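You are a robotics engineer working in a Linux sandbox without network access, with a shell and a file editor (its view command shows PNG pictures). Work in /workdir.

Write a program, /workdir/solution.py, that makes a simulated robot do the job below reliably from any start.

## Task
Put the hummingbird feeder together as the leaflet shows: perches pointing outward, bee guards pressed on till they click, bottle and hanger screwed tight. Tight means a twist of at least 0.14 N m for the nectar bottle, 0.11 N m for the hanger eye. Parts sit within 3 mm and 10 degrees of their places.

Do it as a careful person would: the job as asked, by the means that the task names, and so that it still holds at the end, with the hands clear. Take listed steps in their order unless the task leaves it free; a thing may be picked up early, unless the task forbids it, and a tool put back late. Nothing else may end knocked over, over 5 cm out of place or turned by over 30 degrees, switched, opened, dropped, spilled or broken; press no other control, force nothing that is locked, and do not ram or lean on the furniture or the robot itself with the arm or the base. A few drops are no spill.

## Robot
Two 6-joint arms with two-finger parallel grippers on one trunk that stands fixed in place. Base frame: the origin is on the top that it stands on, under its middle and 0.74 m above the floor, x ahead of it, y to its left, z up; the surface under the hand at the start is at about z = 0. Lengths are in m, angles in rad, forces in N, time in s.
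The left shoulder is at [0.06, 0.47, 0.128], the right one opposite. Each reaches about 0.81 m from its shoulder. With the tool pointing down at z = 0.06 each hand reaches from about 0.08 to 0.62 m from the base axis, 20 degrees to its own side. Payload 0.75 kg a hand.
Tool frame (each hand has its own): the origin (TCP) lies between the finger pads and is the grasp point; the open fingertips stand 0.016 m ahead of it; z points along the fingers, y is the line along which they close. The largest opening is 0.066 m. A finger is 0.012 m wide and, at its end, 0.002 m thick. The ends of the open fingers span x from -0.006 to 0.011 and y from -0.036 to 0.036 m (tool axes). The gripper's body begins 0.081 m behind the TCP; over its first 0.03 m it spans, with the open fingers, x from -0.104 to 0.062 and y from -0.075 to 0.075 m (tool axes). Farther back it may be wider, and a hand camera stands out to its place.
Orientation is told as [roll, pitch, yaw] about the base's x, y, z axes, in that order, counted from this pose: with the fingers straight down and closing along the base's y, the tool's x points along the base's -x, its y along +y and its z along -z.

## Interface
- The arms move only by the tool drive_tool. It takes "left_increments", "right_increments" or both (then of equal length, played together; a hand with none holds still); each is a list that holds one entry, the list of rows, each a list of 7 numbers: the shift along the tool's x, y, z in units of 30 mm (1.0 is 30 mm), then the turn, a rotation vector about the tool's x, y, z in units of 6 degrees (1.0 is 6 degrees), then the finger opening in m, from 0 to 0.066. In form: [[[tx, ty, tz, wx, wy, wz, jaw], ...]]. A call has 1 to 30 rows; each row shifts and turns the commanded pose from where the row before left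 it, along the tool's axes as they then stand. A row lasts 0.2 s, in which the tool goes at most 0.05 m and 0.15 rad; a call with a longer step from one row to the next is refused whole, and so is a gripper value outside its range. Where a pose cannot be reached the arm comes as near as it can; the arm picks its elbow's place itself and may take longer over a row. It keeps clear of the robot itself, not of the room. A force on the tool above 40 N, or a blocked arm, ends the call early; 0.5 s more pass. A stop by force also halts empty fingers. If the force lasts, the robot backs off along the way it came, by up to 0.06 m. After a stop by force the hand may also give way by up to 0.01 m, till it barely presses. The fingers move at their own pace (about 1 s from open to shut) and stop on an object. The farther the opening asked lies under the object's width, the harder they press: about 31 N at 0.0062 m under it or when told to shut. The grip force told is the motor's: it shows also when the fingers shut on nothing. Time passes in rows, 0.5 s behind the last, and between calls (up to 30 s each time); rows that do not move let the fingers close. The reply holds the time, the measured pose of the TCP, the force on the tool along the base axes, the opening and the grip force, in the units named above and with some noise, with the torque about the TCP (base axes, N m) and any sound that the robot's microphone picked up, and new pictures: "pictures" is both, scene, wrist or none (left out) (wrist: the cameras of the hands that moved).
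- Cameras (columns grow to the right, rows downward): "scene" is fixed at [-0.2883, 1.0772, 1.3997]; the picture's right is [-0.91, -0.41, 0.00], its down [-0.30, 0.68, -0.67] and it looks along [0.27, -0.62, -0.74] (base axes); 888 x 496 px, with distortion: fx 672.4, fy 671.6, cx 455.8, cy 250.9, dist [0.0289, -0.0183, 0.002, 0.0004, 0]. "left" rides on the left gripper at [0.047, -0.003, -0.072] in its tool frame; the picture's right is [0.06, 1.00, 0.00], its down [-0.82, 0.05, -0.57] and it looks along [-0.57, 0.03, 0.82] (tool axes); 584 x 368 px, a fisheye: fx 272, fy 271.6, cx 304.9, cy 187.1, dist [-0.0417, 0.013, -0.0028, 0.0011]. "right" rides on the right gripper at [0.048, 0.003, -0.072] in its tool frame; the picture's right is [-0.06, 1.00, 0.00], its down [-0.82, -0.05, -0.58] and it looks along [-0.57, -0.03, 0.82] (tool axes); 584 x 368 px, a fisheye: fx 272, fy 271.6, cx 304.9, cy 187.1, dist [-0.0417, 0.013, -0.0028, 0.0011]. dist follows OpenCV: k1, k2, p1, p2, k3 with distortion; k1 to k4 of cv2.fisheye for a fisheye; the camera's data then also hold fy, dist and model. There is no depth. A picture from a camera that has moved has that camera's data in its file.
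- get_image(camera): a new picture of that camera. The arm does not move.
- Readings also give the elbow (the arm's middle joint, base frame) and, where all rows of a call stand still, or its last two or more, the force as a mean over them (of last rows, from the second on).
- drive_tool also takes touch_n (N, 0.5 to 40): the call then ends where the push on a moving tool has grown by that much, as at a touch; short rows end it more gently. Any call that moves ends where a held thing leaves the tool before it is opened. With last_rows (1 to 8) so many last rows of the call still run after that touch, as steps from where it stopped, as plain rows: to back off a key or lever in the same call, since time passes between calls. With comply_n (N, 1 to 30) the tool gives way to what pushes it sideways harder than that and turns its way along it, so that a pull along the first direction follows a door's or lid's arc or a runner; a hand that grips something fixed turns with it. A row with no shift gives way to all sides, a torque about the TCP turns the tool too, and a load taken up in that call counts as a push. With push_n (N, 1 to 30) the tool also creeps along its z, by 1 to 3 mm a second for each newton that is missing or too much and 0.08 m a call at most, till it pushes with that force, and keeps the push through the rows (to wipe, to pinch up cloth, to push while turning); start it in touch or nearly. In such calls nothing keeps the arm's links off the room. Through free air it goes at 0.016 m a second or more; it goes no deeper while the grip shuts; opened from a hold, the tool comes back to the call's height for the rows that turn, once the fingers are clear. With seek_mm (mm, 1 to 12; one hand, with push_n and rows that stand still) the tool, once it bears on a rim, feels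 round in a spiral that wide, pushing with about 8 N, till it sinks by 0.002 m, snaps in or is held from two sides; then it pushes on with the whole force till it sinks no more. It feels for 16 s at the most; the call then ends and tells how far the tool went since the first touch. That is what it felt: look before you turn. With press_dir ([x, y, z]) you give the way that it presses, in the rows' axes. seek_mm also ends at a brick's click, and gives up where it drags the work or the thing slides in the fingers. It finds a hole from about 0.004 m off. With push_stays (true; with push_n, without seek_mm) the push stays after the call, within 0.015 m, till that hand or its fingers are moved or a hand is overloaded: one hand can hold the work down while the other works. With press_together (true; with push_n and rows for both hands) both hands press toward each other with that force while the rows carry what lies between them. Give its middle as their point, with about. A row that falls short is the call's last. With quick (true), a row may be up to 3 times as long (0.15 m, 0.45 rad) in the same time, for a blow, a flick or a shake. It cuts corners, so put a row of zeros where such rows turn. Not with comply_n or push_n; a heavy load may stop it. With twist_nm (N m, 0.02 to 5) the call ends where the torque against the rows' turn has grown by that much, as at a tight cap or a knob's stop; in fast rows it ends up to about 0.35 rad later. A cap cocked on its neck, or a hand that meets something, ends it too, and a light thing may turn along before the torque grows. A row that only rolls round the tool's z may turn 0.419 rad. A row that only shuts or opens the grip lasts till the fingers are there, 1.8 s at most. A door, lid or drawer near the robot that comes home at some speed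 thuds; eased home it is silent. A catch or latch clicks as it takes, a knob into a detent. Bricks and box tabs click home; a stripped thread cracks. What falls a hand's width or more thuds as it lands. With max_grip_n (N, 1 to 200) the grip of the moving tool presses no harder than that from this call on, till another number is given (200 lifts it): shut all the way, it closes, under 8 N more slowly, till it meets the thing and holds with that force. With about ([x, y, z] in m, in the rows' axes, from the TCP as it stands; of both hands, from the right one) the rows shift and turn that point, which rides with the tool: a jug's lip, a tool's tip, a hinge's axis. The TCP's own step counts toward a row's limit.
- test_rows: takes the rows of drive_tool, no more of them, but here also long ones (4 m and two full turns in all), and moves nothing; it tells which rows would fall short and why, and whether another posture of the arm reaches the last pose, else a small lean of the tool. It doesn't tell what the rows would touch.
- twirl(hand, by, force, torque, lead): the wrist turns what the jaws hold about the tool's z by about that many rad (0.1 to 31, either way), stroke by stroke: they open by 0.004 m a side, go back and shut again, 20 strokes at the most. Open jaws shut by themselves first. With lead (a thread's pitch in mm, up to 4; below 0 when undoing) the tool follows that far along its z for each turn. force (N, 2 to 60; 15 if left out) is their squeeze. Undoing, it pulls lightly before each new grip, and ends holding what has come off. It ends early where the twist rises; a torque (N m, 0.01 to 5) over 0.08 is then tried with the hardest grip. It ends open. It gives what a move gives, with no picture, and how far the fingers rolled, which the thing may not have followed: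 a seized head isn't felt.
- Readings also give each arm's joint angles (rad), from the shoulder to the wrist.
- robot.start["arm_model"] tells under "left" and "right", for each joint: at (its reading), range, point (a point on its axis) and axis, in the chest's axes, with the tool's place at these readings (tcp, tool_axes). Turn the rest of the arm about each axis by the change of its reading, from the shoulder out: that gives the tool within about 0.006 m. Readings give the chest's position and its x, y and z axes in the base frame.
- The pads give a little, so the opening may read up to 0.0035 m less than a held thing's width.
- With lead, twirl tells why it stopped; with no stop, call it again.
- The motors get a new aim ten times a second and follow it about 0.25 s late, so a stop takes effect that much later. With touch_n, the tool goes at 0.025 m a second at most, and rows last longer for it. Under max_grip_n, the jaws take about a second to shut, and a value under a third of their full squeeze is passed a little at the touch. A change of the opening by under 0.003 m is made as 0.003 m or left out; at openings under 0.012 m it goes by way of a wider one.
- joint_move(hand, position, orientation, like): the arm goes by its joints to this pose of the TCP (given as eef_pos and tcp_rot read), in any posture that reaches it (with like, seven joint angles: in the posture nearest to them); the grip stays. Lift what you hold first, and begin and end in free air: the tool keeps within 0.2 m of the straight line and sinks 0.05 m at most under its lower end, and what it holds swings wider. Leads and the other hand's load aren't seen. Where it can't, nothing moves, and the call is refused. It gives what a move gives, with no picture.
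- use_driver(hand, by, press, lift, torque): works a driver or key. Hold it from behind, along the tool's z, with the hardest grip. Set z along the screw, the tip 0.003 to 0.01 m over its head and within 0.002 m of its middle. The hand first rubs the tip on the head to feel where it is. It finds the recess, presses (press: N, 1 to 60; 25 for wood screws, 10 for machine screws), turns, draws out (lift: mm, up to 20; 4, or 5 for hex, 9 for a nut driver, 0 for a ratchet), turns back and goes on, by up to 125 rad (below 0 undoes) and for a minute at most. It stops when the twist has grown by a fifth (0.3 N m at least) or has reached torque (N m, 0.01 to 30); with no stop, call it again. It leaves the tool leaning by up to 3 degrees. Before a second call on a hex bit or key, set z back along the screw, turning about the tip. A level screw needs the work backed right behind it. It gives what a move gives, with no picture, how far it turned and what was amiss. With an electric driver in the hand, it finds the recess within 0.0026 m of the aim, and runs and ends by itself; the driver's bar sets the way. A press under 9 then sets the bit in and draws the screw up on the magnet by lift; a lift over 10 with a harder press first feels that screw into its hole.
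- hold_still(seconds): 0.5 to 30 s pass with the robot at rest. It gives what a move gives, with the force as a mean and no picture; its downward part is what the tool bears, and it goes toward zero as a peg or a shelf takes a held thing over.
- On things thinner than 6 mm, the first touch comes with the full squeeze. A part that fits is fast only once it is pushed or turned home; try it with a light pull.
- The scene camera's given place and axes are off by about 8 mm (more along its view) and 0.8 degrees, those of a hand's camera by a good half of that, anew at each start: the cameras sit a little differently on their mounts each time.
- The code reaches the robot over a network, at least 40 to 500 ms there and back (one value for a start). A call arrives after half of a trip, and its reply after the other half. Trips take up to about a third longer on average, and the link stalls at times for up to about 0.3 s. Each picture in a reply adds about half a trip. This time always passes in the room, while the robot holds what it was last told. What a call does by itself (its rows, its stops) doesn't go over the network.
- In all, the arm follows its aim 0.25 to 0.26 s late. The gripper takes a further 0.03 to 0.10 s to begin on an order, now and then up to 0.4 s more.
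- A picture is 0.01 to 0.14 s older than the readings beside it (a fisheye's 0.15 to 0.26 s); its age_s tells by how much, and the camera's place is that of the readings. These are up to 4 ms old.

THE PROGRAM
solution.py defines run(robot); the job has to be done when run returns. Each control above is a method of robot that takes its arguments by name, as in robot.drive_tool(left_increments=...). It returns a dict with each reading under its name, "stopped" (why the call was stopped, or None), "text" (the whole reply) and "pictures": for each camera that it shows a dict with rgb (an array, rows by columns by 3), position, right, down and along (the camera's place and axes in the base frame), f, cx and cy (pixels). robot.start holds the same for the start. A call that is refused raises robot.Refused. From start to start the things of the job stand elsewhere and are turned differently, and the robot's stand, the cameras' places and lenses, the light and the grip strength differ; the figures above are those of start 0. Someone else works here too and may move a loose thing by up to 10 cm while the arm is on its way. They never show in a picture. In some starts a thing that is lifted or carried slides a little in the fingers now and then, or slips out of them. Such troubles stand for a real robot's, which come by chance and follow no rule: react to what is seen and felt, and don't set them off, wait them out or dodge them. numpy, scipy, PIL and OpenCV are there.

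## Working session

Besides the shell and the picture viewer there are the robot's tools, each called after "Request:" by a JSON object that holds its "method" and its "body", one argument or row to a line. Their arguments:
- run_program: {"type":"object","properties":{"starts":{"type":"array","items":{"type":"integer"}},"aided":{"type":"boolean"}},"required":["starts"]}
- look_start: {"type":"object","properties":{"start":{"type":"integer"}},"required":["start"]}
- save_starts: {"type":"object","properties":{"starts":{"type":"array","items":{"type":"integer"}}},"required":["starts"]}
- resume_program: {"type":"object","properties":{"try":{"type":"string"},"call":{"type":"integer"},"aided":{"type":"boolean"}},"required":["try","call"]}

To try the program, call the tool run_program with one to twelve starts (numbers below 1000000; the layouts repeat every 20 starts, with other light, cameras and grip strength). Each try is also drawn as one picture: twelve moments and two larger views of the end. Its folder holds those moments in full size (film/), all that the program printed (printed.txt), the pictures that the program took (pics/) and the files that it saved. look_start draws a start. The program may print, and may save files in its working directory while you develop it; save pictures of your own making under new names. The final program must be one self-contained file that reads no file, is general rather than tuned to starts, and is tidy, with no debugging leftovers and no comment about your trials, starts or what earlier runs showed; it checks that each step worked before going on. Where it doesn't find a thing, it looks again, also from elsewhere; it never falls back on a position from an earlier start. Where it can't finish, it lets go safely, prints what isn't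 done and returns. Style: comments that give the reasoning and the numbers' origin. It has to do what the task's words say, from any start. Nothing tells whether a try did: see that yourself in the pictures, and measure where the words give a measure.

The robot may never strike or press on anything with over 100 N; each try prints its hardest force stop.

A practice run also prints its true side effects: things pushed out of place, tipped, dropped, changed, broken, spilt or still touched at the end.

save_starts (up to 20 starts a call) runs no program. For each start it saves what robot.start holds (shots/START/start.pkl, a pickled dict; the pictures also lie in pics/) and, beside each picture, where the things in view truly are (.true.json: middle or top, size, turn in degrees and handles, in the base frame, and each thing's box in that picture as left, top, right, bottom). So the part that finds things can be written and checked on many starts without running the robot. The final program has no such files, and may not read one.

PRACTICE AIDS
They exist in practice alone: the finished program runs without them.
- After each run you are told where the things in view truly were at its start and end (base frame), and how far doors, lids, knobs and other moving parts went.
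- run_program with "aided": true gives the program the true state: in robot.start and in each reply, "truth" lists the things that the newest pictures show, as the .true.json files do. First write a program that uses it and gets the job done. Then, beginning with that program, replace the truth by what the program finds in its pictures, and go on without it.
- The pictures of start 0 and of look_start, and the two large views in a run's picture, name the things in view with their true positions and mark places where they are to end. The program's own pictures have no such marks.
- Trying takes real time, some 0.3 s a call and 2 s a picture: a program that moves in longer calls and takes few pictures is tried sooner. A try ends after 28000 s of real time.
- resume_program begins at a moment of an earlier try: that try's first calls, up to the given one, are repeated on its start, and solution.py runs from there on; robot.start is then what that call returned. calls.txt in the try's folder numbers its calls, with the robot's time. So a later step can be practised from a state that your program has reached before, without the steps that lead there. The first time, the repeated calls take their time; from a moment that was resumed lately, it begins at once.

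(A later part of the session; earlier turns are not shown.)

```bash
cd /workdir; wc -l src/* dev/*; cat dev/build.sh
```

```text
    83 src/10_geometry.py
    75 src/20_kinematics.py
   272 src/30_vision.py
    54 src/35_hand.py
   147 src/40_models.py
    87 src/50_calibration.py
   106 src/55_view.py
   167 src/60_arm.py
   201 src/65_world.py
   196 src/70_motion.py
   210 src/80_handling.py
   511 src/90_job.py
    51 dev/ba.py
     3 dev/build.sh
    37 dev/bundle.py
    20 dev/check.py
    49 dev/ckpt.py
    74 dev/e1.py
     9 dev/e2.py
     8 dev/e3.py
    23 dev/e4.py
    19 dev/geo_basin.py
    35 dev/kin.py
    14 dev/lib.py
    14 dev/lineup.py
    32 dev/log.py
    15 dev/mont.py
    52 dev/parts0.py
    12 dev/sm.py
     9 dev/sub.py
    12 dev/t1.py
    36 dev/t10.py
    20 dev/t11.py
    27 dev/t12.py
    24 dev/t13.py
    29 dev/t14.py
    18 dev/t15.py
    13 dev/t16.py
     9 dev/t17.py
    21 dev/t18.py
     7 dev/t19.py
    24 dev/t2.py
     8 dev/t20.py
    23 dev/t21.py
    17 dev/t22.py
    18 dev/t3.py
    26 dev/t4.py
    10 dev/t5.py
    27 dev/t6.py
    13 dev/t7.py
    27 dev/t8.py
     4 dev/t9.py
   101 dev/vis0.py
    13 dev/why.py
    24 dev/x0.py
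    56 dev/x1.py
  3192 total
#!/bin/bash
# build.sh [extra files]: concatenates the modules (and dev extras) into solution.py
cd /workdir; cat src/[0-9]*.py "$@" > solution.py; python3 -m py_compile solution.py && wc -l solution.py
```

```bash
cd /workdir; cat src/10_geometry.py src/20_kinematics.py
```

```text
import collections
import itertools

import cv2
import numpy as np
from scipy.ndimage import gaussian_filter1d, minimum_filter1d, uniform_filter
from scipy.spatial.transform import Rotation

MM = 1e-3
DEG = np.pi / 180
HANDS = ("left", "right")


class Trouble(Exception):
    """A step did not work; the caller tries again or gives up."""


# ---------------------------------------------------------------------------
# Poses are 4 x 4 matrices; a twist is a shift followed by a rotation vector.
# ---------------------------------------------------------------------------

def frame(R=None, p=None):
    T = np.eye(4)
    if R is not None:
        T[:3, :3] = R
    if p is not None:
        T[:3, 3] = p
    return T


def shift(x=0.0, y=0.0, z=0.0):
    return frame(p=(x, y, z))


def turn(axis, angle):
    """Rotation about the axis 'x', 'y' or 'z'."""
    i, j = {"x": (1, 2), "y": (2, 0), "z": (0, 1)}[axis]
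    T = np.eye(4)
    T[i, i] = T[j, j] = np.cos(angle)
    T[j, i] = np.sin(angle)
    T[i, j] = -T[j, i]
    return T


def inv(T):
    return frame(T[:3, :3].T, -T[:3, :3].T @ T[:3, 3])


def apply(T, points):
    return points @ T[:3, :3].T + T[:3, 3]


def twist(x):
    return frame(Rotation.from_rotvec(x[3:]).as_matrix(), x[:3])


def untwist(T):
    return np.r_[T[:3, 3], Rotation.from_matrix(T[:3, :3]).as_rotvec()]


def on_table(x, y, yaw):
    return shift(x, y) @ turn("z", yaw)


def heading(T):
    return np.arctan2(T[1, 0], T[0, 0])


def wrap(angle, period=2 * np.pi):
    return (angle + period / 2) % period - period / 2


def norm(v):
    return np.linalg.norm(v, axis=-1)


def between(A, B, share):
    """The pose that share of the way from A to B."""
    return A @ twist(share * untwist(inv(A) @ B))


# The tool pose that the robot reports as roll = pitch = yaw = 0.
DOWN = np.diag([-1.0, 1.0, -1.0, 1.0])


# ---------------------------------------------------------------------------
# Kinematics. Lengths and ranges are those of robot.start["arm_model"]; the
# six joints are waist, shoulder, elbow, forearm roll, wrist pitch, hand roll.
# ---------------------------------------------------------------------------

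SIDE = {"left": -1, "right": 1}          # the left arm mirrors the right one
SHOULDER = {hand: np.array([0.06, -0.47 * side, 0.1281]) for hand, side in SIDE.items()}
UPPER_ARM = np.array([0.06, 0.0, 0.3])
FOREARM = 0.3
WRIST_TO_TCP = 0.19968

# Narrower than the true ranges: off the stops, off the stretched elbow
# (0.196) and off the straight wrist (0), where the arm cannot be steered.
JOINT_LOW = np.array([-1.6, -1.4, 0.50, -2.0, 0.40, -2.95])
JOINT_HIGH = np.array([2.6, 1.17, 2.75, 2.0, 2.12, 2.95])


def links(hand, q):
    """The frames behind each of the six joints, and the tool's."""
    side = SIDE[hand]
    waist = frame(p=SHOULDER[hand]) @ turn("z", side * q[0])
    shoulder = waist @ turn("y", q[1])
    elbow = shoulder @ frame(p=UPPER_ARM) @ turn("y", q[2])
    forearm = elbow @ shift(z=FOREARM) @ turn("z", side * q[3])
    wrist = forearm @ turn("y", q[4])
    roll = wrist @ turn("z", side * q[5])
    return waist, shoulder, elbow, forearm, wrist, roll, roll @ shift(z=WRIST_TO_TCP)


def forward(hand, q):
    return links(hand, q)[-1]


def inverse(hand, T):
    """Joint angles (elbow up, wrist bent down) for a tool pose or an array
    of them; NaN where it is out of reach."""
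    x, y, z = np.moveaxis(T[..., :3, 3] - T[..., :3, 2] * WRIST_TO_TCP - SHOULDER[hand], -1, 0)
    upper, crank = norm(UPPER_ARM), np.arctan2(UPPER_ARM[0], UPPER_ARM[2])
    cos = (x * x + y * y + z * z - upper ** 2 - FOREARM ** 2) / (2 * upper * FOREARM)
    bend = np.arccos(np.where(np.abs(cos) <= 1, cos, np.nan))
    waist = np.arctan2(y, x)
    shoulder = (np.arctan2(np.hypot(x, y), z) - crank
                - np.arctan2(FOREARM * np.sin(bend), upper + FOREARM * cos))
    # The rows of the tool's rotation as the forearm sees it.
    slope, turned = (shoulder + bend + crank)[..., None], waist[..., None]
    out = np.cos(turned) * T[..., 0, :3] + np.sin(turned) * T[..., 1, :3]
    across = np.cos(turned) * T[..., 1, :3] - np.sin(turned) * T[..., 0, :3]
    under = np.cos(slope) * out - np.sin(slope) * T[..., 2, :3]
    ahead = np.sin(slope) * out + np.cos(slope) * T[..., 2, :3]
    side = SIDE[hand]
    return np.stack([side * waist, shoulder, bend + crank,
                     side * np.arctan2(across[..., 2], under[..., 2]),
                     np.arccos(np.clip(ahead[..., 2], -1, 1)),
                     side * np.arctan2(ahead[..., 1], -ahead[..., 0])], -1)


def strain(q):
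    """How awkward a posture is: it grows toward the limits, and is inf beyond."""
    room = np.minimum(q - JOINT_LOW, JOINT_HIGH - q)
    cost = (np.maximum(1 - room / [0.3, 0.3, 0.55, 1.6, 0.45, 0.4], 0) ** 2 @ [1, 1, 3, 2, 2, 0.5])
    return np.where((room >= 0).all(-1), cost, np.inf)


def joint_axes(hand, q):
    """A point on each joint's axis and its direction, in the base frame."""
    frames, side = links(hand, q)[:6], SIDE[hand]
    axes = [F[:3, 1] if k in (1, 2, 4) else side * F[:3, 2] for k, F in enumerate(frames)]
    return np.array([F[:3, 3] for F in frames]), np.array(axes)


def reading(reply, hand):
    """The six joint angles; the reply's third is a place holder."""
    return np.delete(reply[hand + "_joint angles"], 2)
```

```bash
cd /workdir; cat src/30_vision.py src/35_hand.py src/40_models.py
```

```text
# ---------------------------------------------------------------------------
# Vision: a thing's pose is found by fitting the outline of its model to the
# edges in a hand camera's picture.
# ---------------------------------------------------------------------------

WOOD = np.array([197.0, 163.0, 106.0])


# How much a colour is that of a part: about 0 for the wood, 1 for the part.

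def red(c):
    return (c[..., 0] - 2 * c[..., 1] + c[..., 2]) / (c.sum(-1) + 30) / 0.28


def yellow(c):
    return ((c[..., :2].min(-1) - c[..., 2]) / (c.sum(-1) + 30) - 0.12) / 0.15


def white(c):
    return np.minimum((c[..., 2] / (c.sum(-1) + 1) - 0.228) / 0.085, (c[..., 1] - 50) / 60)


def green(c):
    return ((c[..., 1] - c[..., 0]) / (c.sum(-1) + 30) + 0.06) / 0.19


def black(c):
    return (125 - c.max(-1)) / 75 - np.maximum(np.maximum(green(c) - 0.2, red(c)) - 0.3, 0)


def wood(c):
    """The table top, also in shadow."""
    return 1 - np.max([red(c), yellow(c), white(c), green(c), black(c)], 0)


def shade(c):
    """Wood in deep shadow, as in the drying block's hole."""
    return np.minimum((155 - c[..., 1]) / 90, (c[..., 0] - c[..., 2]) / (c.sum(-1) + 30) / 0.2) - np.maximum(
        np.maximum(red(c), yellow(c)) - 0.45, 0) * 3


def any_colour(c):
    return np.ones(c.shape[:-1])


class Picture:
    """A fisheye picture and its lens."""

    def __init__(self, data):
        # Exposure and colour cast differ from camera to camera, so the picture
        # is scaled till the table top, its commonest warm colour, reads WOOD.
        rgb = data["rgb"].astype(np.float32)
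        r, g, b = np.moveaxis(rgb[::3, ::3], 2, 0)
        warm = (r > 1.03 * g) & (r < 1.45 * g) & (b < 0.78 * g) & (b > 0.45 * g) & (g > 45)
        level = np.percentile(rgb[::3, ::3][warm], 60, axis=0) if warm.sum() > 500 else WOOD
        self.rgb = (rgb * WOOD / level).astype(np.float32)
        self.size = np.array(self.rgb.shape[1::-1])
        self.focal = np.array([data["f"], data["fy"]])
        self.centre = np.array([data["cx"], data["cy"]])
        self.dist = np.array(data["dist"])
        self.masks = {}

    def stretch(self, angle):
        return 1 + angle ** 2 * np.polyval(self.dist[3::-1], angle ** 2)

    def project(self, points):
        radius = np.hypot(points[..., 0], points[..., 1]) + 1e-12
        angle = np.arctan2(radius, points[..., 2])
        scale = angle * self.stretch(angle) / radius
        return points[..., :2] * scale[..., None] * self.focal + self.centre

    def rays(self, pixels):
        flat = (np.asarray(pixels, float) - self.centre) / self.focal
        angle = radius = norm(flat) + 1e-12
        for _ in range(5):
            angle = radius / self.stretch(angle)
        return np.concatenate([flat * (np.sin(angle) / radius)[..., None],
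                               np.cos(angle)[..., None]], -1)

    def inside(self, pixels, margin=4):
        """Within the frame and the lens's image circle (about 283 px)."""
        return (((pixels > margin) & (pixels < self.size - 1 - margin)).all(-1)
                & (norm(pixels - self.centre) < 268 - margin))

    def pick(self, layer, pixels):
        """The values of a picture-sized array at the nearest pixels."""
        column, row = np.moveaxis(np.clip(np.round(pixels), 0, self.size - 1).astype(int), -1, 0)
        return layer[row, column]

    def mask(self, colour):
        if colour not in self.masks:
            self.masks[colour] = colour(cv2.GaussianBlur(self.rgb, (0, 0), 0.7)) > 0.5
        return self.masks[colour]

    def sample(self, pixels):
        pixels = pixels.astype(np.float32)
        return cv2.remap(self.rgb, pixels[..., 0], pixels[..., 1], cv2.INTER_CUBIC,
                         borderMode=cv2.BORDER_REPLICATE)

    def edges(self, pixels, normals, reach):
        """The four strongest colour edges along each normal within reach:
        their offsets, strengths, and the colours just inside and outside."""
        steps = np.arange(-reach - 3, reach + 3.01, 0.5)
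        line = pixels[:, None] + normals[:, None] * steps[:, None]
        along = (normals[:, ::-1] * [1, -1])[:, None]
        colour = sum(self.sample(line + k * along) for k in (-1, 0, 1)) / 3
        # Green counts most: it is the sharpest and least noisy channel.
        slope = norm(gaussian_filter1d(colour, 1.3, axis=1, order=1) * [1.4, 2.0, 1.2])
        core = slope[:, 6:-6]
        peaks = np.where((core > slope[:, 5:-7]) & (core >= slope[:, 7:-5]) & (core > 2.5), core, 0)
        i, j = np.arange(len(pixels))[:, None], np.argsort(-peaks, 1)[:, :4]
        strength, j = peaks[i, j], j + 6
        a, b, c = slope[i, j - 1], slope[i, j], slope[i, j + 1]
        offset = steps[j] + 0.25 * (a - c) / np.minimum(a - 2 * b + c, -1e-6)
        return offset, strength, colour[i, j - 4], colour[i, j + 4]


def skin(rings, colour=None):
    """A solid from rings of points (rings x points x 3): its vertices, its
    four-cornered faces, and its edges with the faces on their two sides."""
    count, n = rings.shape[:2]
    i, j = (a.ravel() for a in np.meshgrid(np.arange(count - 1), np.arange(n), indexing="ij"))
    faces = np.stack([i * n + j, i * n + (j + 1) % n, (i + 1) * n + (j + 1) % n, (i + 1) * n + j], 1)
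    lengthwise = np.stack([faces[:, 0], faces[:, 3], i * n + j, i * n + (j - 1) % n], 1)
    around = np.stack([faces[:, 0], faces[:, 1], i * n + j, (i - 1) * n + j], 1)[i > 0]
    return rings.reshape(-1, 3), faces, np.vstack([lengthwise, around]), colour


def lathe(profile, n, colour=None, T=np.eye(4), scale=(1, 1)):
    """A solid of revolution from (radius, height) pairs in mm, which run
    outward, upward and inward. With n = 4 the radius is a box's half width."""
    radius, height = np.array(profile, float).T[..., None] * MM
    angle = (np.arange(n) + 0.5) * 2 * np.pi / n
    radius = radius * (np.sqrt(2) if n == 4 else 1 + (np.pi / n) ** 2 / 3)
    rings = np.stack([radius * np.cos(angle) * scale[0], radius * np.sin(angle) * scale[1],
                      height * np.ones(n)], -1)
    return skin(apply(T, rings), colour)


class Mesh:
    def __init__(self, solids):
        self.colours = [solid[3] for solid in solids]
        first_vertex = np.cumsum([0] + [len(solid[0]) for solid in solids])
        first_face = np.cumsum([0] + [len(solid[1]) for solid in solids])
        self.vertices = np.vstack([solid[0] for solid in solids])
        self.faces = np.vstack([solid[1] + v for solid, v in zip(solids, first_vertex)])
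        self.edges = np.vstack([solid[2] + [v, v, f, f]
                                for solid, v, f in zip(solids, first_vertex, first_face)])
        self.solid_of = np.repeat(np.arange(len(solids)), np.diff(first_face))
        corners = self.vertices[self.faces]
        normals = np.cross(corners[:, 2] - corners[:, 0], corners[:, 3] - corners[:, 1])
        self.normals = normals / (norm(normals)[:, None] + 1e-18)
        self.middles = corners.mean(1)
        a, b = self.edges[:, 2], self.edges[:, 3]
        self.crease = (self.normals[a] * self.normals[b]).sum(1) < 0.6
        self.convex = ((self.middles[b] - self.middles[a]) * (self.normals[b] - self.normals[a])).sum(1) > 0

    def scatter(self, count):
        """Points spread evenly over the surface, and the solid of each."""
        a, b, c, d = self.vertices[self.faces].transpose(1, 0, 2)
        area = norm(np.cross(c - a, d - b))
        dice = np.random.default_rng(0)
        k = dice.choice(len(area), count, p=area / area.sum())
        u, v = dice.random((2, count, 1))
        return (1 - v) * ((1 - u) * a[k] + u * b[k]) + v * ((1 - u) * d[k] + u * c[k]), self.solid_of[k]

    def depth(self, T, rays):
        """Distance along each ray to the mesh at T (camera frame); inf for a miss."""
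        vertices, normals = apply(T, self.vertices), self.normals @ T[:3, :3].T
        plane = (normals * apply(T, self.middles)).sum(1)
        facing = np.nonzero((plane < 0) & (vertices[self.faces][..., 2].min(1) > 0.002))[0]
        flat = (vertices[:, :2] / np.maximum(vertices[:, 2:], 1e-4))[self.faces[facing]]
        low, high, aim = flat.min(1), flat.max(1), rays[:, :2] / rays[:, 2:]
        i, j = np.nonzero((aim[:, :1] >= low[:, 0]) & (aim[:, :1] <= high[:, 0])
                          & (aim[:, 1:] >= low[:, 1]) & (aim[:, 1:] <= high[:, 1]))
        a = flat[j] - aim[i, None]
        b = np.roll(a, -1, 1)
        hit = (a[..., 0] * b[..., 1] - a[..., 1] * b[..., 0] <= 1e-12).all(1)
        i, face = i[hit], facing[j[hit]]
        depth = np.full(len(rays), np.inf)
        np.minimum.at(depth, i, plane[face] / (normals[face] * rays[i]).sum(1))
        return depth

    def outline(self, picture, T, covers=(), spacing=2.5):
        """Points on the visible contours and creases of the mesh at T. covers
        lists (mesh, pose) of what may stand in front, all in the camera frame."""
        front = ((inv(T)[:3, 3] - self.middles) * self.normals).sum(1) > 0
        one, other = front[self.edges[:, 2]], front[self.edges[:, 3]]
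        edge = np.nonzero(((one != other) & self.convex) | (one & other & self.crease))[0]
        A, B = (apply(T, self.vertices[self.edges[edge, k]]) for k in (0, 1))
        length = norm(picture.project(A) - picture.project(B)) * (np.minimum(A[:, 2], B[:, 2]) > 0.01)
        total = np.cumsum(length)
        at = np.arange(spacing / 2, length.sum() - 1e-6, spacing)
        k = np.searchsorted(total, at)
        share = (1 - (total[k] - at) / length[k])[:, None]
        edge, points = edge[k], A[k] + share * (B[k] - A[k])
        face = np.where(one[edge], self.edges[edge, 2], self.edges[edge, 3])
        pixels = picture.project(points)
        tangent = picture.project(points + 0.01 * (B[k] - A[k])) - pixels
        normals = tangent[:, ::-1] * [1, -1] / norm(tangent)[:, None]
        inward = picture.project(points + 0.05 * (apply(T, self.middles[face]) - points)) - pixels
        normals *= np.where((inward * normals).sum(1) > 0, -1, 1)[:, None]
        distance = norm(points)
        seen = picture.inside(pixels) & (self.depth(T, points / distance[:, None]) > distance - 1.2 * MM)
        for mesh, pose in covers:
            for side in (-3, 3):
                seen[seen] = (mesh.depth(pose, picture.rays((pixels + side * normals)[seen]))
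                              > distance[seen] - 0.5 * MM)
        contour = one[edge] != other[edge]
        outer = contour & np.isinf(self.depth(T, picture.rays(pixels + normals)))
        found = dict(points=apply(inv(T), points), pixels=pixels, normals=normals, contour=contour,
                     outer=outer, solid=self.solid_of[face], edge=edge, share=share)
        return {name: values[seen] for name, values in found.items()}

    def matches(self, picture, line, reach):
        """The picture's edges near each outline point; those whose colours
        cannot belong to the thing get strength 0."""
        offset, strength, inner, outer = picture.edges(line["pixels"], line["normals"], reach)
        fits = np.zeros(offset.shape, bool)
        for colour in set(self.colours) - {None}:
            own = np.isin(line["solid"], [k for k, c in enumerate(self.colours) if c is colour])
            a, b = colour(inner[own]), colour(outer[own])
            fits[own] = np.where(line["outer"][own, None], (a > 0.35) & ((a > b + 0.15) | (colour is any_colour)),
                                 np.maximum(a, b) > 0.35)
        if reach < 5:
            fits &= strength > 0.3 * strength.max(1, keepdims=True)
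        return np.where(fits, offset, 1e3), strength * fits


class Fit:
    """A pose in the camera frame, refined on the picture's edges.

    spread gives the standard deviations of the guess as a twist in the frame
    axes, which is told in the thing's own; reaches are the distances in
    pixels over which edges are sought, round by round."""

    def __init__(self, mesh, picture, guess, spread, covers=(), reaches=(6, 4, 2.5, 2), axes=np.eye(4)):
        self.pose, self.count, self.share, self.inner = guess, 0, 0.0, 0.0
        change = np.kron(np.eye(2), axes[:3, :3])
        change[3:, :3] = np.cross(axes[:3, 3], axes[:3, :3].T).T
        prior = change @ np.diag(1 / np.square(spread)) @ change.T
        self.information = np.zeros((6, 6))
        for reach in reaches:
            line = mesh.outline(picture, self.pose, covers)
            if len(line["pixels"]) < 8:
                return
            offset, strength = mesh.matches(picture, line, reach)
            if reach > 4.5 and line["outer"].sum() > 25:
                # From afar only the outer contour tells by its colours which edge is which.
                strength = strength * line["outer"][:, None]
            every = np.arange(len(offset))
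            for _ in range(4):
                points = apply(self.pose, line["points"])
                moved = [((picture.project(points + step) - line["pixels"]) * line["normals"]).sum(1)
                         for step in np.r_[np.zeros((1, 3)), 1e-5 * np.eye(3)]]
                slope = (np.array(moved[1:]) - moved[0]).T / 1e-5 @ self.pose[:3, :3]
                J = np.c_[slope, np.cross(line["points"], slope)]
                miss = moved[0][:, None] - offset
                nearest = np.abs(miss).argmin(1)
                miss = miss[every, nearest]
                weight = (np.minimum(strength[every, nearest] / 15, 1)
                          / (1 + (miss / max(0.5, reach / 3)) ** 2) ** 2)
                self.information = J.T @ (J * weight[:, None])
                pull = J.T @ (weight * miss) + prior @ untwist(inv(guess) @ self.pose)
                self.pose = self.pose @ twist(-np.linalg.solve(self.information + prior, pull))
        self.line, self.good = line, np.abs(miss) < 0.9
        self.count = int(self.good[line["outer"]].sum())
        # The shares of the outer contour and of the inner lines that lie on edges.
        self.share = self.count / max(line["outer"].sum(), 1)
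        self.inner = self.good[~line["outer"]].sum() / max((~line["outer"]).sum(), 1)


# ---------------------------------------------------------------------------
# The hand, in the tool frame, as measured in the other hand's pictures.
# ---------------------------------------------------------------------------

# A finger's cross sections in mm: z, the span in x, and the span in y counted
# outward from the opening. Its inner face slants, so it grips with its end.
FINGER = np.array([[-75, -19, 22, 3.6, 25], [-46, -24.2, 21, 6.3, 28.7],
                   [-15, -12.9, 14.4, 3.1, 15.6], [15.9, -1.6, 8.4, 0, 1.5]])
FINGERTIP = np.array([3.4, 0, 15.9]) * MM
WIDEST = 0.066


def finger_sections(heights, opening, side):
    x0, x1, y0, y1 = (np.interp(heights, FINGER[:, 0], FINGER[:, k]) * MM for k in range(1, 5))
    y0, y1 = np.sort([side * (opening / 2 + y0), side * (opening / 2 + y1)], 0)
    z = np.array(heights) * MM
    return np.array([(x1, y1, z), (x0, y1, z), (x0, y0, z), (x1, y0, z)]).transpose(2, 0, 1)


def fingers_mesh(opening):
    """Both fingers with their knuckles: what they hide from the camera."""
    solids = []
    for side in (1, -1):
        rings = finger_sections(FINGER[:, 0], opening, side)
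        solids.append(skin(np.r_[rings, [np.tile(rings[-1].mean(0), (4, 1))]]))
        knuckle = shift(17 * MM, side * (opening / 2 + 17.5 * MM), -46 * MM) @ turn("x", np.pi / 2)
        solids.append(lathe([(0, -12), (11.5, -12), (11.5, 12), (0, 12)], 12, T=knuckle))
    return Mesh(solids)


def finger_balls(opening):
    """Small balls (x, y, z, radius) on the fingers' edges, closest near the tips."""
    corners = np.concatenate([finger_sections([15.9, 10, 3, -5, -15, -30, -46, -60], opening, side)
                              for side in (1, -1)])
    points = np.r_[corners.reshape(-1, 3), (corners[:, ::2] + corners[:, 1::2]).reshape(-1, 3) / 2]
    return np.c_[points, MM * np.interp(points[:, 2], [-0.06, 0.016], [5, 1.2])]


# Balls round the rail, the two cameras and the wrist, with 4 mm to spare.
BODY = [0, 0, 0, 4 * MM] + MM * np.array(
    [(x, y, -86, 19) for x in (-15, 15) for y in (-66, -44, -22, 0, 22, 44, 66)]
    + [(50, 0, -80, 15), (-45, 0, -118, 22)]
    + [(x, y, z, 22) for x, z in ((-78, -120), (-104, -108)) for y in (-8, 8)]
    + [(0, 0, z, 30) for z in (-115, -145, -175)] + [(0, 0, -200, 45)])


def arm_balls(hand, q, extra):
    """Balls round the forearm and hand; extra are further ones in the tool frame."""
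    frames = links(hand, q)
    balls = np.r_[BODY, extra]
    forearm = np.linspace(frames[2][:3, 3], frames[3][:3, 3], 7)
    return np.r_[np.c_[apply(frames[-1], balls[:, :3]), balls[:, 3]], np.c_[forearm, np.full(7, 0.036)]]


# ---------------------------------------------------------------------------
# The parts. Their sizes, in mm, were measured by fitting these shapes to
# close pictures. Each part's origin is the middle of its underside as it
# sits in the feeder, with z upward; a perch points along its x.
# ---------------------------------------------------------------------------

SPOKES = [turn("z", k * np.pi / 2) for k in range(4)]
PORT, PORT_TOP = 46 * MM, 40 * MM
PEG, PEG_TOP = 79 * MM, 17.2 * MM
COLLAR_TOP = 46 * MM
CAP_TOP, STUD_TOP = 130 * MM, 163.7 * MM       # on the bottle, from its mouth


def basin_solids():
    solids = [lathe([(0, 0), (53, 0), (57, 3), (60, 7), (63, 11), (65.7, 15), (66.6, 19), (66.4, 22.5),
                     (65.2, 25.5), (63.9, 28), (19.45, 28), (19.45, 46), (16.55, 46), (16.55, 24.7),
                     (0, 24.7)], 64, red)]
    for spoke in SPOKES:
        solids += [
            lathe([(5.5, 28.01), (4.55, 28.01), (4.55, 38.8), (3, 40), (1.85, 40), (1.85, 28), (0, 28)],
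                  16, red, spoke @ shift(PORT)),
            lathe([(3.9, 4.51), (2.9, 4.51), (2.9, 15.1), (1.9, 17.2), (0, 17.2)], 4, red, spoke @ shift(PEG)),
            lathe([(0, 0), (1, 0), (1, 4.5), (0, 4.5)], 4, red, spoke @ shift(63.9 * MM), (23.9, 7.8))]
    return solids


def flower_solids():
    angle = np.arange(48) * np.pi / 24
    off = wrap(angle, np.pi / 3)

    def ring(tip, notch, z):
        """Six round petals with these radii at their tips and between them."""
        middle = (tip ** 2 - notch ** 2) / (2 * tip - np.sqrt(3) * notch)
        radius = middle * np.cos(off) + np.sqrt((tip - middle) ** 2 - (middle * np.sin(off)) ** 2)
        return np.c_[radius * np.cos(angle), radius * np.sin(angle), np.full(48, z)] * MM

    return [skin(np.array([ring(*size) for size in (
        (5.05, 5.05, 0), (15.8, 12.6, 0), (17.3, 14.1, 10.2), (16.3, 12.5, 10.2),
        (7.4, 7.4, 5.2), (5.05, 5.05, 5.2), (5.05, 5.05, 0))]), white)]


def perch_solids():
    return [lathe([(3.3, 0), (7, 0), (7, 12.5), (3.3, 12.5), (3.3, 0)], 4, red),
            lathe([(0, 5), (3.1, 5), (3.1, 30), (0, 30)], 12, red, shift(z=2.7 * MM) @ turn("y", np.pi / 2)),
            lathe([(0, -20.85), (1.9, -20.85), (3.05, -19.7), (3.05, 19.7), (1.9, 20.85), (0, 20.85)],
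                  12, red, shift(30.05 * MM, 0, 2.7 * MM) @ turn("x", np.pi / 2))]


def bottle_solids():
    return [lathe([(0, 112), (28.3, 112), (28.4, 126.3), (24.6, 130), (0, 130)], 48, red),
            lathe([(0, 130), (2.8, 130), (2.8, 163.7), (0, 163.7)], 12, any_colour),
            lathe([(0, 0), (13.2, 0), (13.2, 17.2), (16.8, 23.2), (21.5, 29.2), (24, 35.2), (25.7, 43.2),
                   (25.7, 112), (0, 112)], 36, white)]


def eye_solids():
    angle = np.arange(13) * np.pi / 6
    return [lathe([(0, 8), (4.2, 8), (4.2, 0), (10.55, 0), (7.7, 14.8), (0, 14.8)], 32, black),
            lathe(np.c_[13.05 + 3.05 * np.cos(angle), 3.05 * np.sin(angle)], 36, black,
                  shift(z=26.6 * MM) @ turn("x", np.pi / 2))]


class Grips:
    """Ways to hold a part: the tool's pose in the part's frame, the width
    between the fingers there, and a cost for the second-best ways."""

    def __init__(self, centred=False):
        """centred: the part is to lie on the hand's roll axis, for screwing."""
        self.tool, self.width, self.cost = np.zeros((0, 4, 4)), np.zeros(0), np.zeros(0)
        self.pinch = FINGERTIP * [0.25 if centred else 1, 1, 1]
        self.within = np.array([0.8 if centred else 1.8, 2.5, 1.8]) * MM

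    def add(self, height, width, yaws, tilts, depth=2.5, cost=0.0):
        """Fingers across the part's z axis at that height, their ends depth
        past it; the hand leans by each of the tilts (degrees) from above."""
        tool = [shift(z=height * MM) @ turn("z", yaw * DEG) @ turn("y", tilt * DEG) @ DOWN
                @ frame(p=[0, 0, depth * MM] - self.pinch) for yaw in yaws for tilt in tilts]
        self.tool = np.r_[self.tool, tool]
        self.width = np.r_[self.width, np.full(len(tool), width * MM)]
        self.cost = np.r_[self.cost, np.full(len(tool), cost)]
        return self


class Kind:
    """One sort of part. hull lists upright cylinders (x, y, radius, bottom,
    top) that enclose it, period is the turn about z after which it looks the
    same (0: any), and rests are the poses in which it can lie on the table,
    the usual one first."""

    def __init__(self, name, count, solids, hull, period, grips=None, rests=(np.eye(4),)):
        self.name, self.count, self.period, self.grips, self.rests = name, count, period, grips, rests
        self.mesh, self.colour = Mesh(solids), solids[0][3]
        self.close = self       # what of it is fitted from close by
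        self.hull = np.array(hull, float) * MM
        self.cloud, self.cloud_solid = self.mesh.scatter(400)
        self.middle = (self.mesh.vertices.min(0) + self.mesh.vertices.max(0)) / 2
        self.radius = norm(self.mesh.vertices - self.middle).max()
        # How far a guess of its pose on the table may be off (base axes). The
        # height is left somewhat free, as the calibration is not perfect.
        round_ = period == 0 and rests[0][2, 2] > 0.9
        self.spread = np.r_[8 * MM, 8 * MM, 2 * MM, 0.008, 0.008, 0.001 if round_ and len(rests) == 1 else 0.3]
        # The share of its outline that a true fit finds at the least.
        self.share = 0.47 if name == "nectar bottle" else 0.57


def lying(height, tilt, spin=0):
    """A rest with the origin at that height (mm) and z tilted toward x (degrees)."""
    return shift(z=height * MM) @ turn("y", tilt * DEG) @ turn("z", spin * DEG)


LEANS = range(-50, 51, 10)
ROUND = range(0, 360, 15)

BASIN = Kind("basin", 1, basin_solids(),
             [(0, 0, 66.6, 0, 25), (0, 0, 64.5, 25, 28), (0, 0, 19.5, 28, 46)]
             + [(*(spoke[:2, 0] * r), radius, low, high) for spoke in SPOKES
                for r, radius, low, high in ((46, 4.6, 28, 40), (79, 4.1, 4.5, 17.2), (79, 11.5, 0, 4.5))],
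             np.pi / 2, Grips().add(41, 38.9, ROUND, LEANS, depth=4))
FLOWER = Kind("flower", 4, flower_solids(), [(0, 0, 17.3, 0, 10.2)], np.pi / 3,
              Grips().add(5, 32, range(0, 360, 60), LEANS).add(6.5, 32, range(0, 360, 60), LEANS, cost=0.3))
GUARD = Kind("bee guard", 4, [lathe([(0, 0), (7.7, 0), (7.55, 15.25), (2.16, 15.25), (2.16, 8), (0, 8)], 32, yellow)],
             [(0, 0, 7.8, 0, 15.3)], 0, Grips().add(11.7, 15.3, ROUND, LEANS, depth=3).add(12.7, 15.3, ROUND, LEANS, cost=0.5),
             [np.eye(4), lying(7.7, 90)])
PERCH = Kind("perch", 4, perch_solids(),
             [(0, 0, 9, 0, 12.7), (13, 0, 4, 0, 6), (21, 0, 4, 0, 6)]
             + [(30, y, 4.5, 0, 6) for y in (-18, -9, 0, 9, 18)],
             2 * np.pi, Grips().add(7, 14, (0, 180), LEANS))
BOTTLE = Kind("nectar bottle", 1, bottle_solids(),
              [(0, 0, 29, 30, 130), (0, 0, 23, 18, 30), (0, 0, 16, 0, 18), (0, 0, 3, 130, 164)], 0,
              Grips().add(88, 55.4, ROUND, range(-65, 66, 5), depth=10), [lying(25.3, 88.5)])
MOAT = Kind("ant moat", 1, [lathe([(3.4, 0), (24.1, 0), (27.4, 20.2), (24.3, 20.2), (22.4, 4.4), (8.1, 4.4),
                                   (8.1, 24.3), (3.4, 24.3), (3.4, 0)], 48, green)],
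            [(0, 0, 27.4, 0, 20.2), (0, 0, 8.1, 20.2, 24.3)], 0, Grips().add(14, 54, ROUND, LEANS))
EYE = Kind("hanger eye", 1, eye_solids(),
           [(0, 0, 10.6, 0, 14.8)] + [(x, 0, 4.5, 14, 40) for x in (-12, -4, 4, 12)], np.pi,
           Grips().add(26.6, 32.2, (90, 270), range(-120, 121, 5), depth=1.5),
           [lying(10.4, 100, 90), np.eye(4)])
BLOCK = Kind("drying block", 1, [lathe([(14, 0), (36, 0), (36, 21), (14, 21), (14, 0)], 48, any_colour)],
             [(0, 0, 36, 0, 21)], 0)
# Glass shows an outline only against the table; elsewhere cap and stud must do.
BOTTLE.close = Kind("cap", 1, bottle_solids()[:2], [], 0)
BY_CAP = Grips(centred=True).add(121, 56.8, ROUND, [0], depth=4)
BY_NUT = Grips(centred=True).add(4, 19.6, (0, 180), [0], depth=0)
ON_TOP = Grips().add(15.25, 0, ROUND, [0], depth=0)        # the fingertips on a guard
KINDS = (BASIN, BOTTLE, MOAT, PERCH, FLOWER, GUARD, EYE, BLOCK)
```

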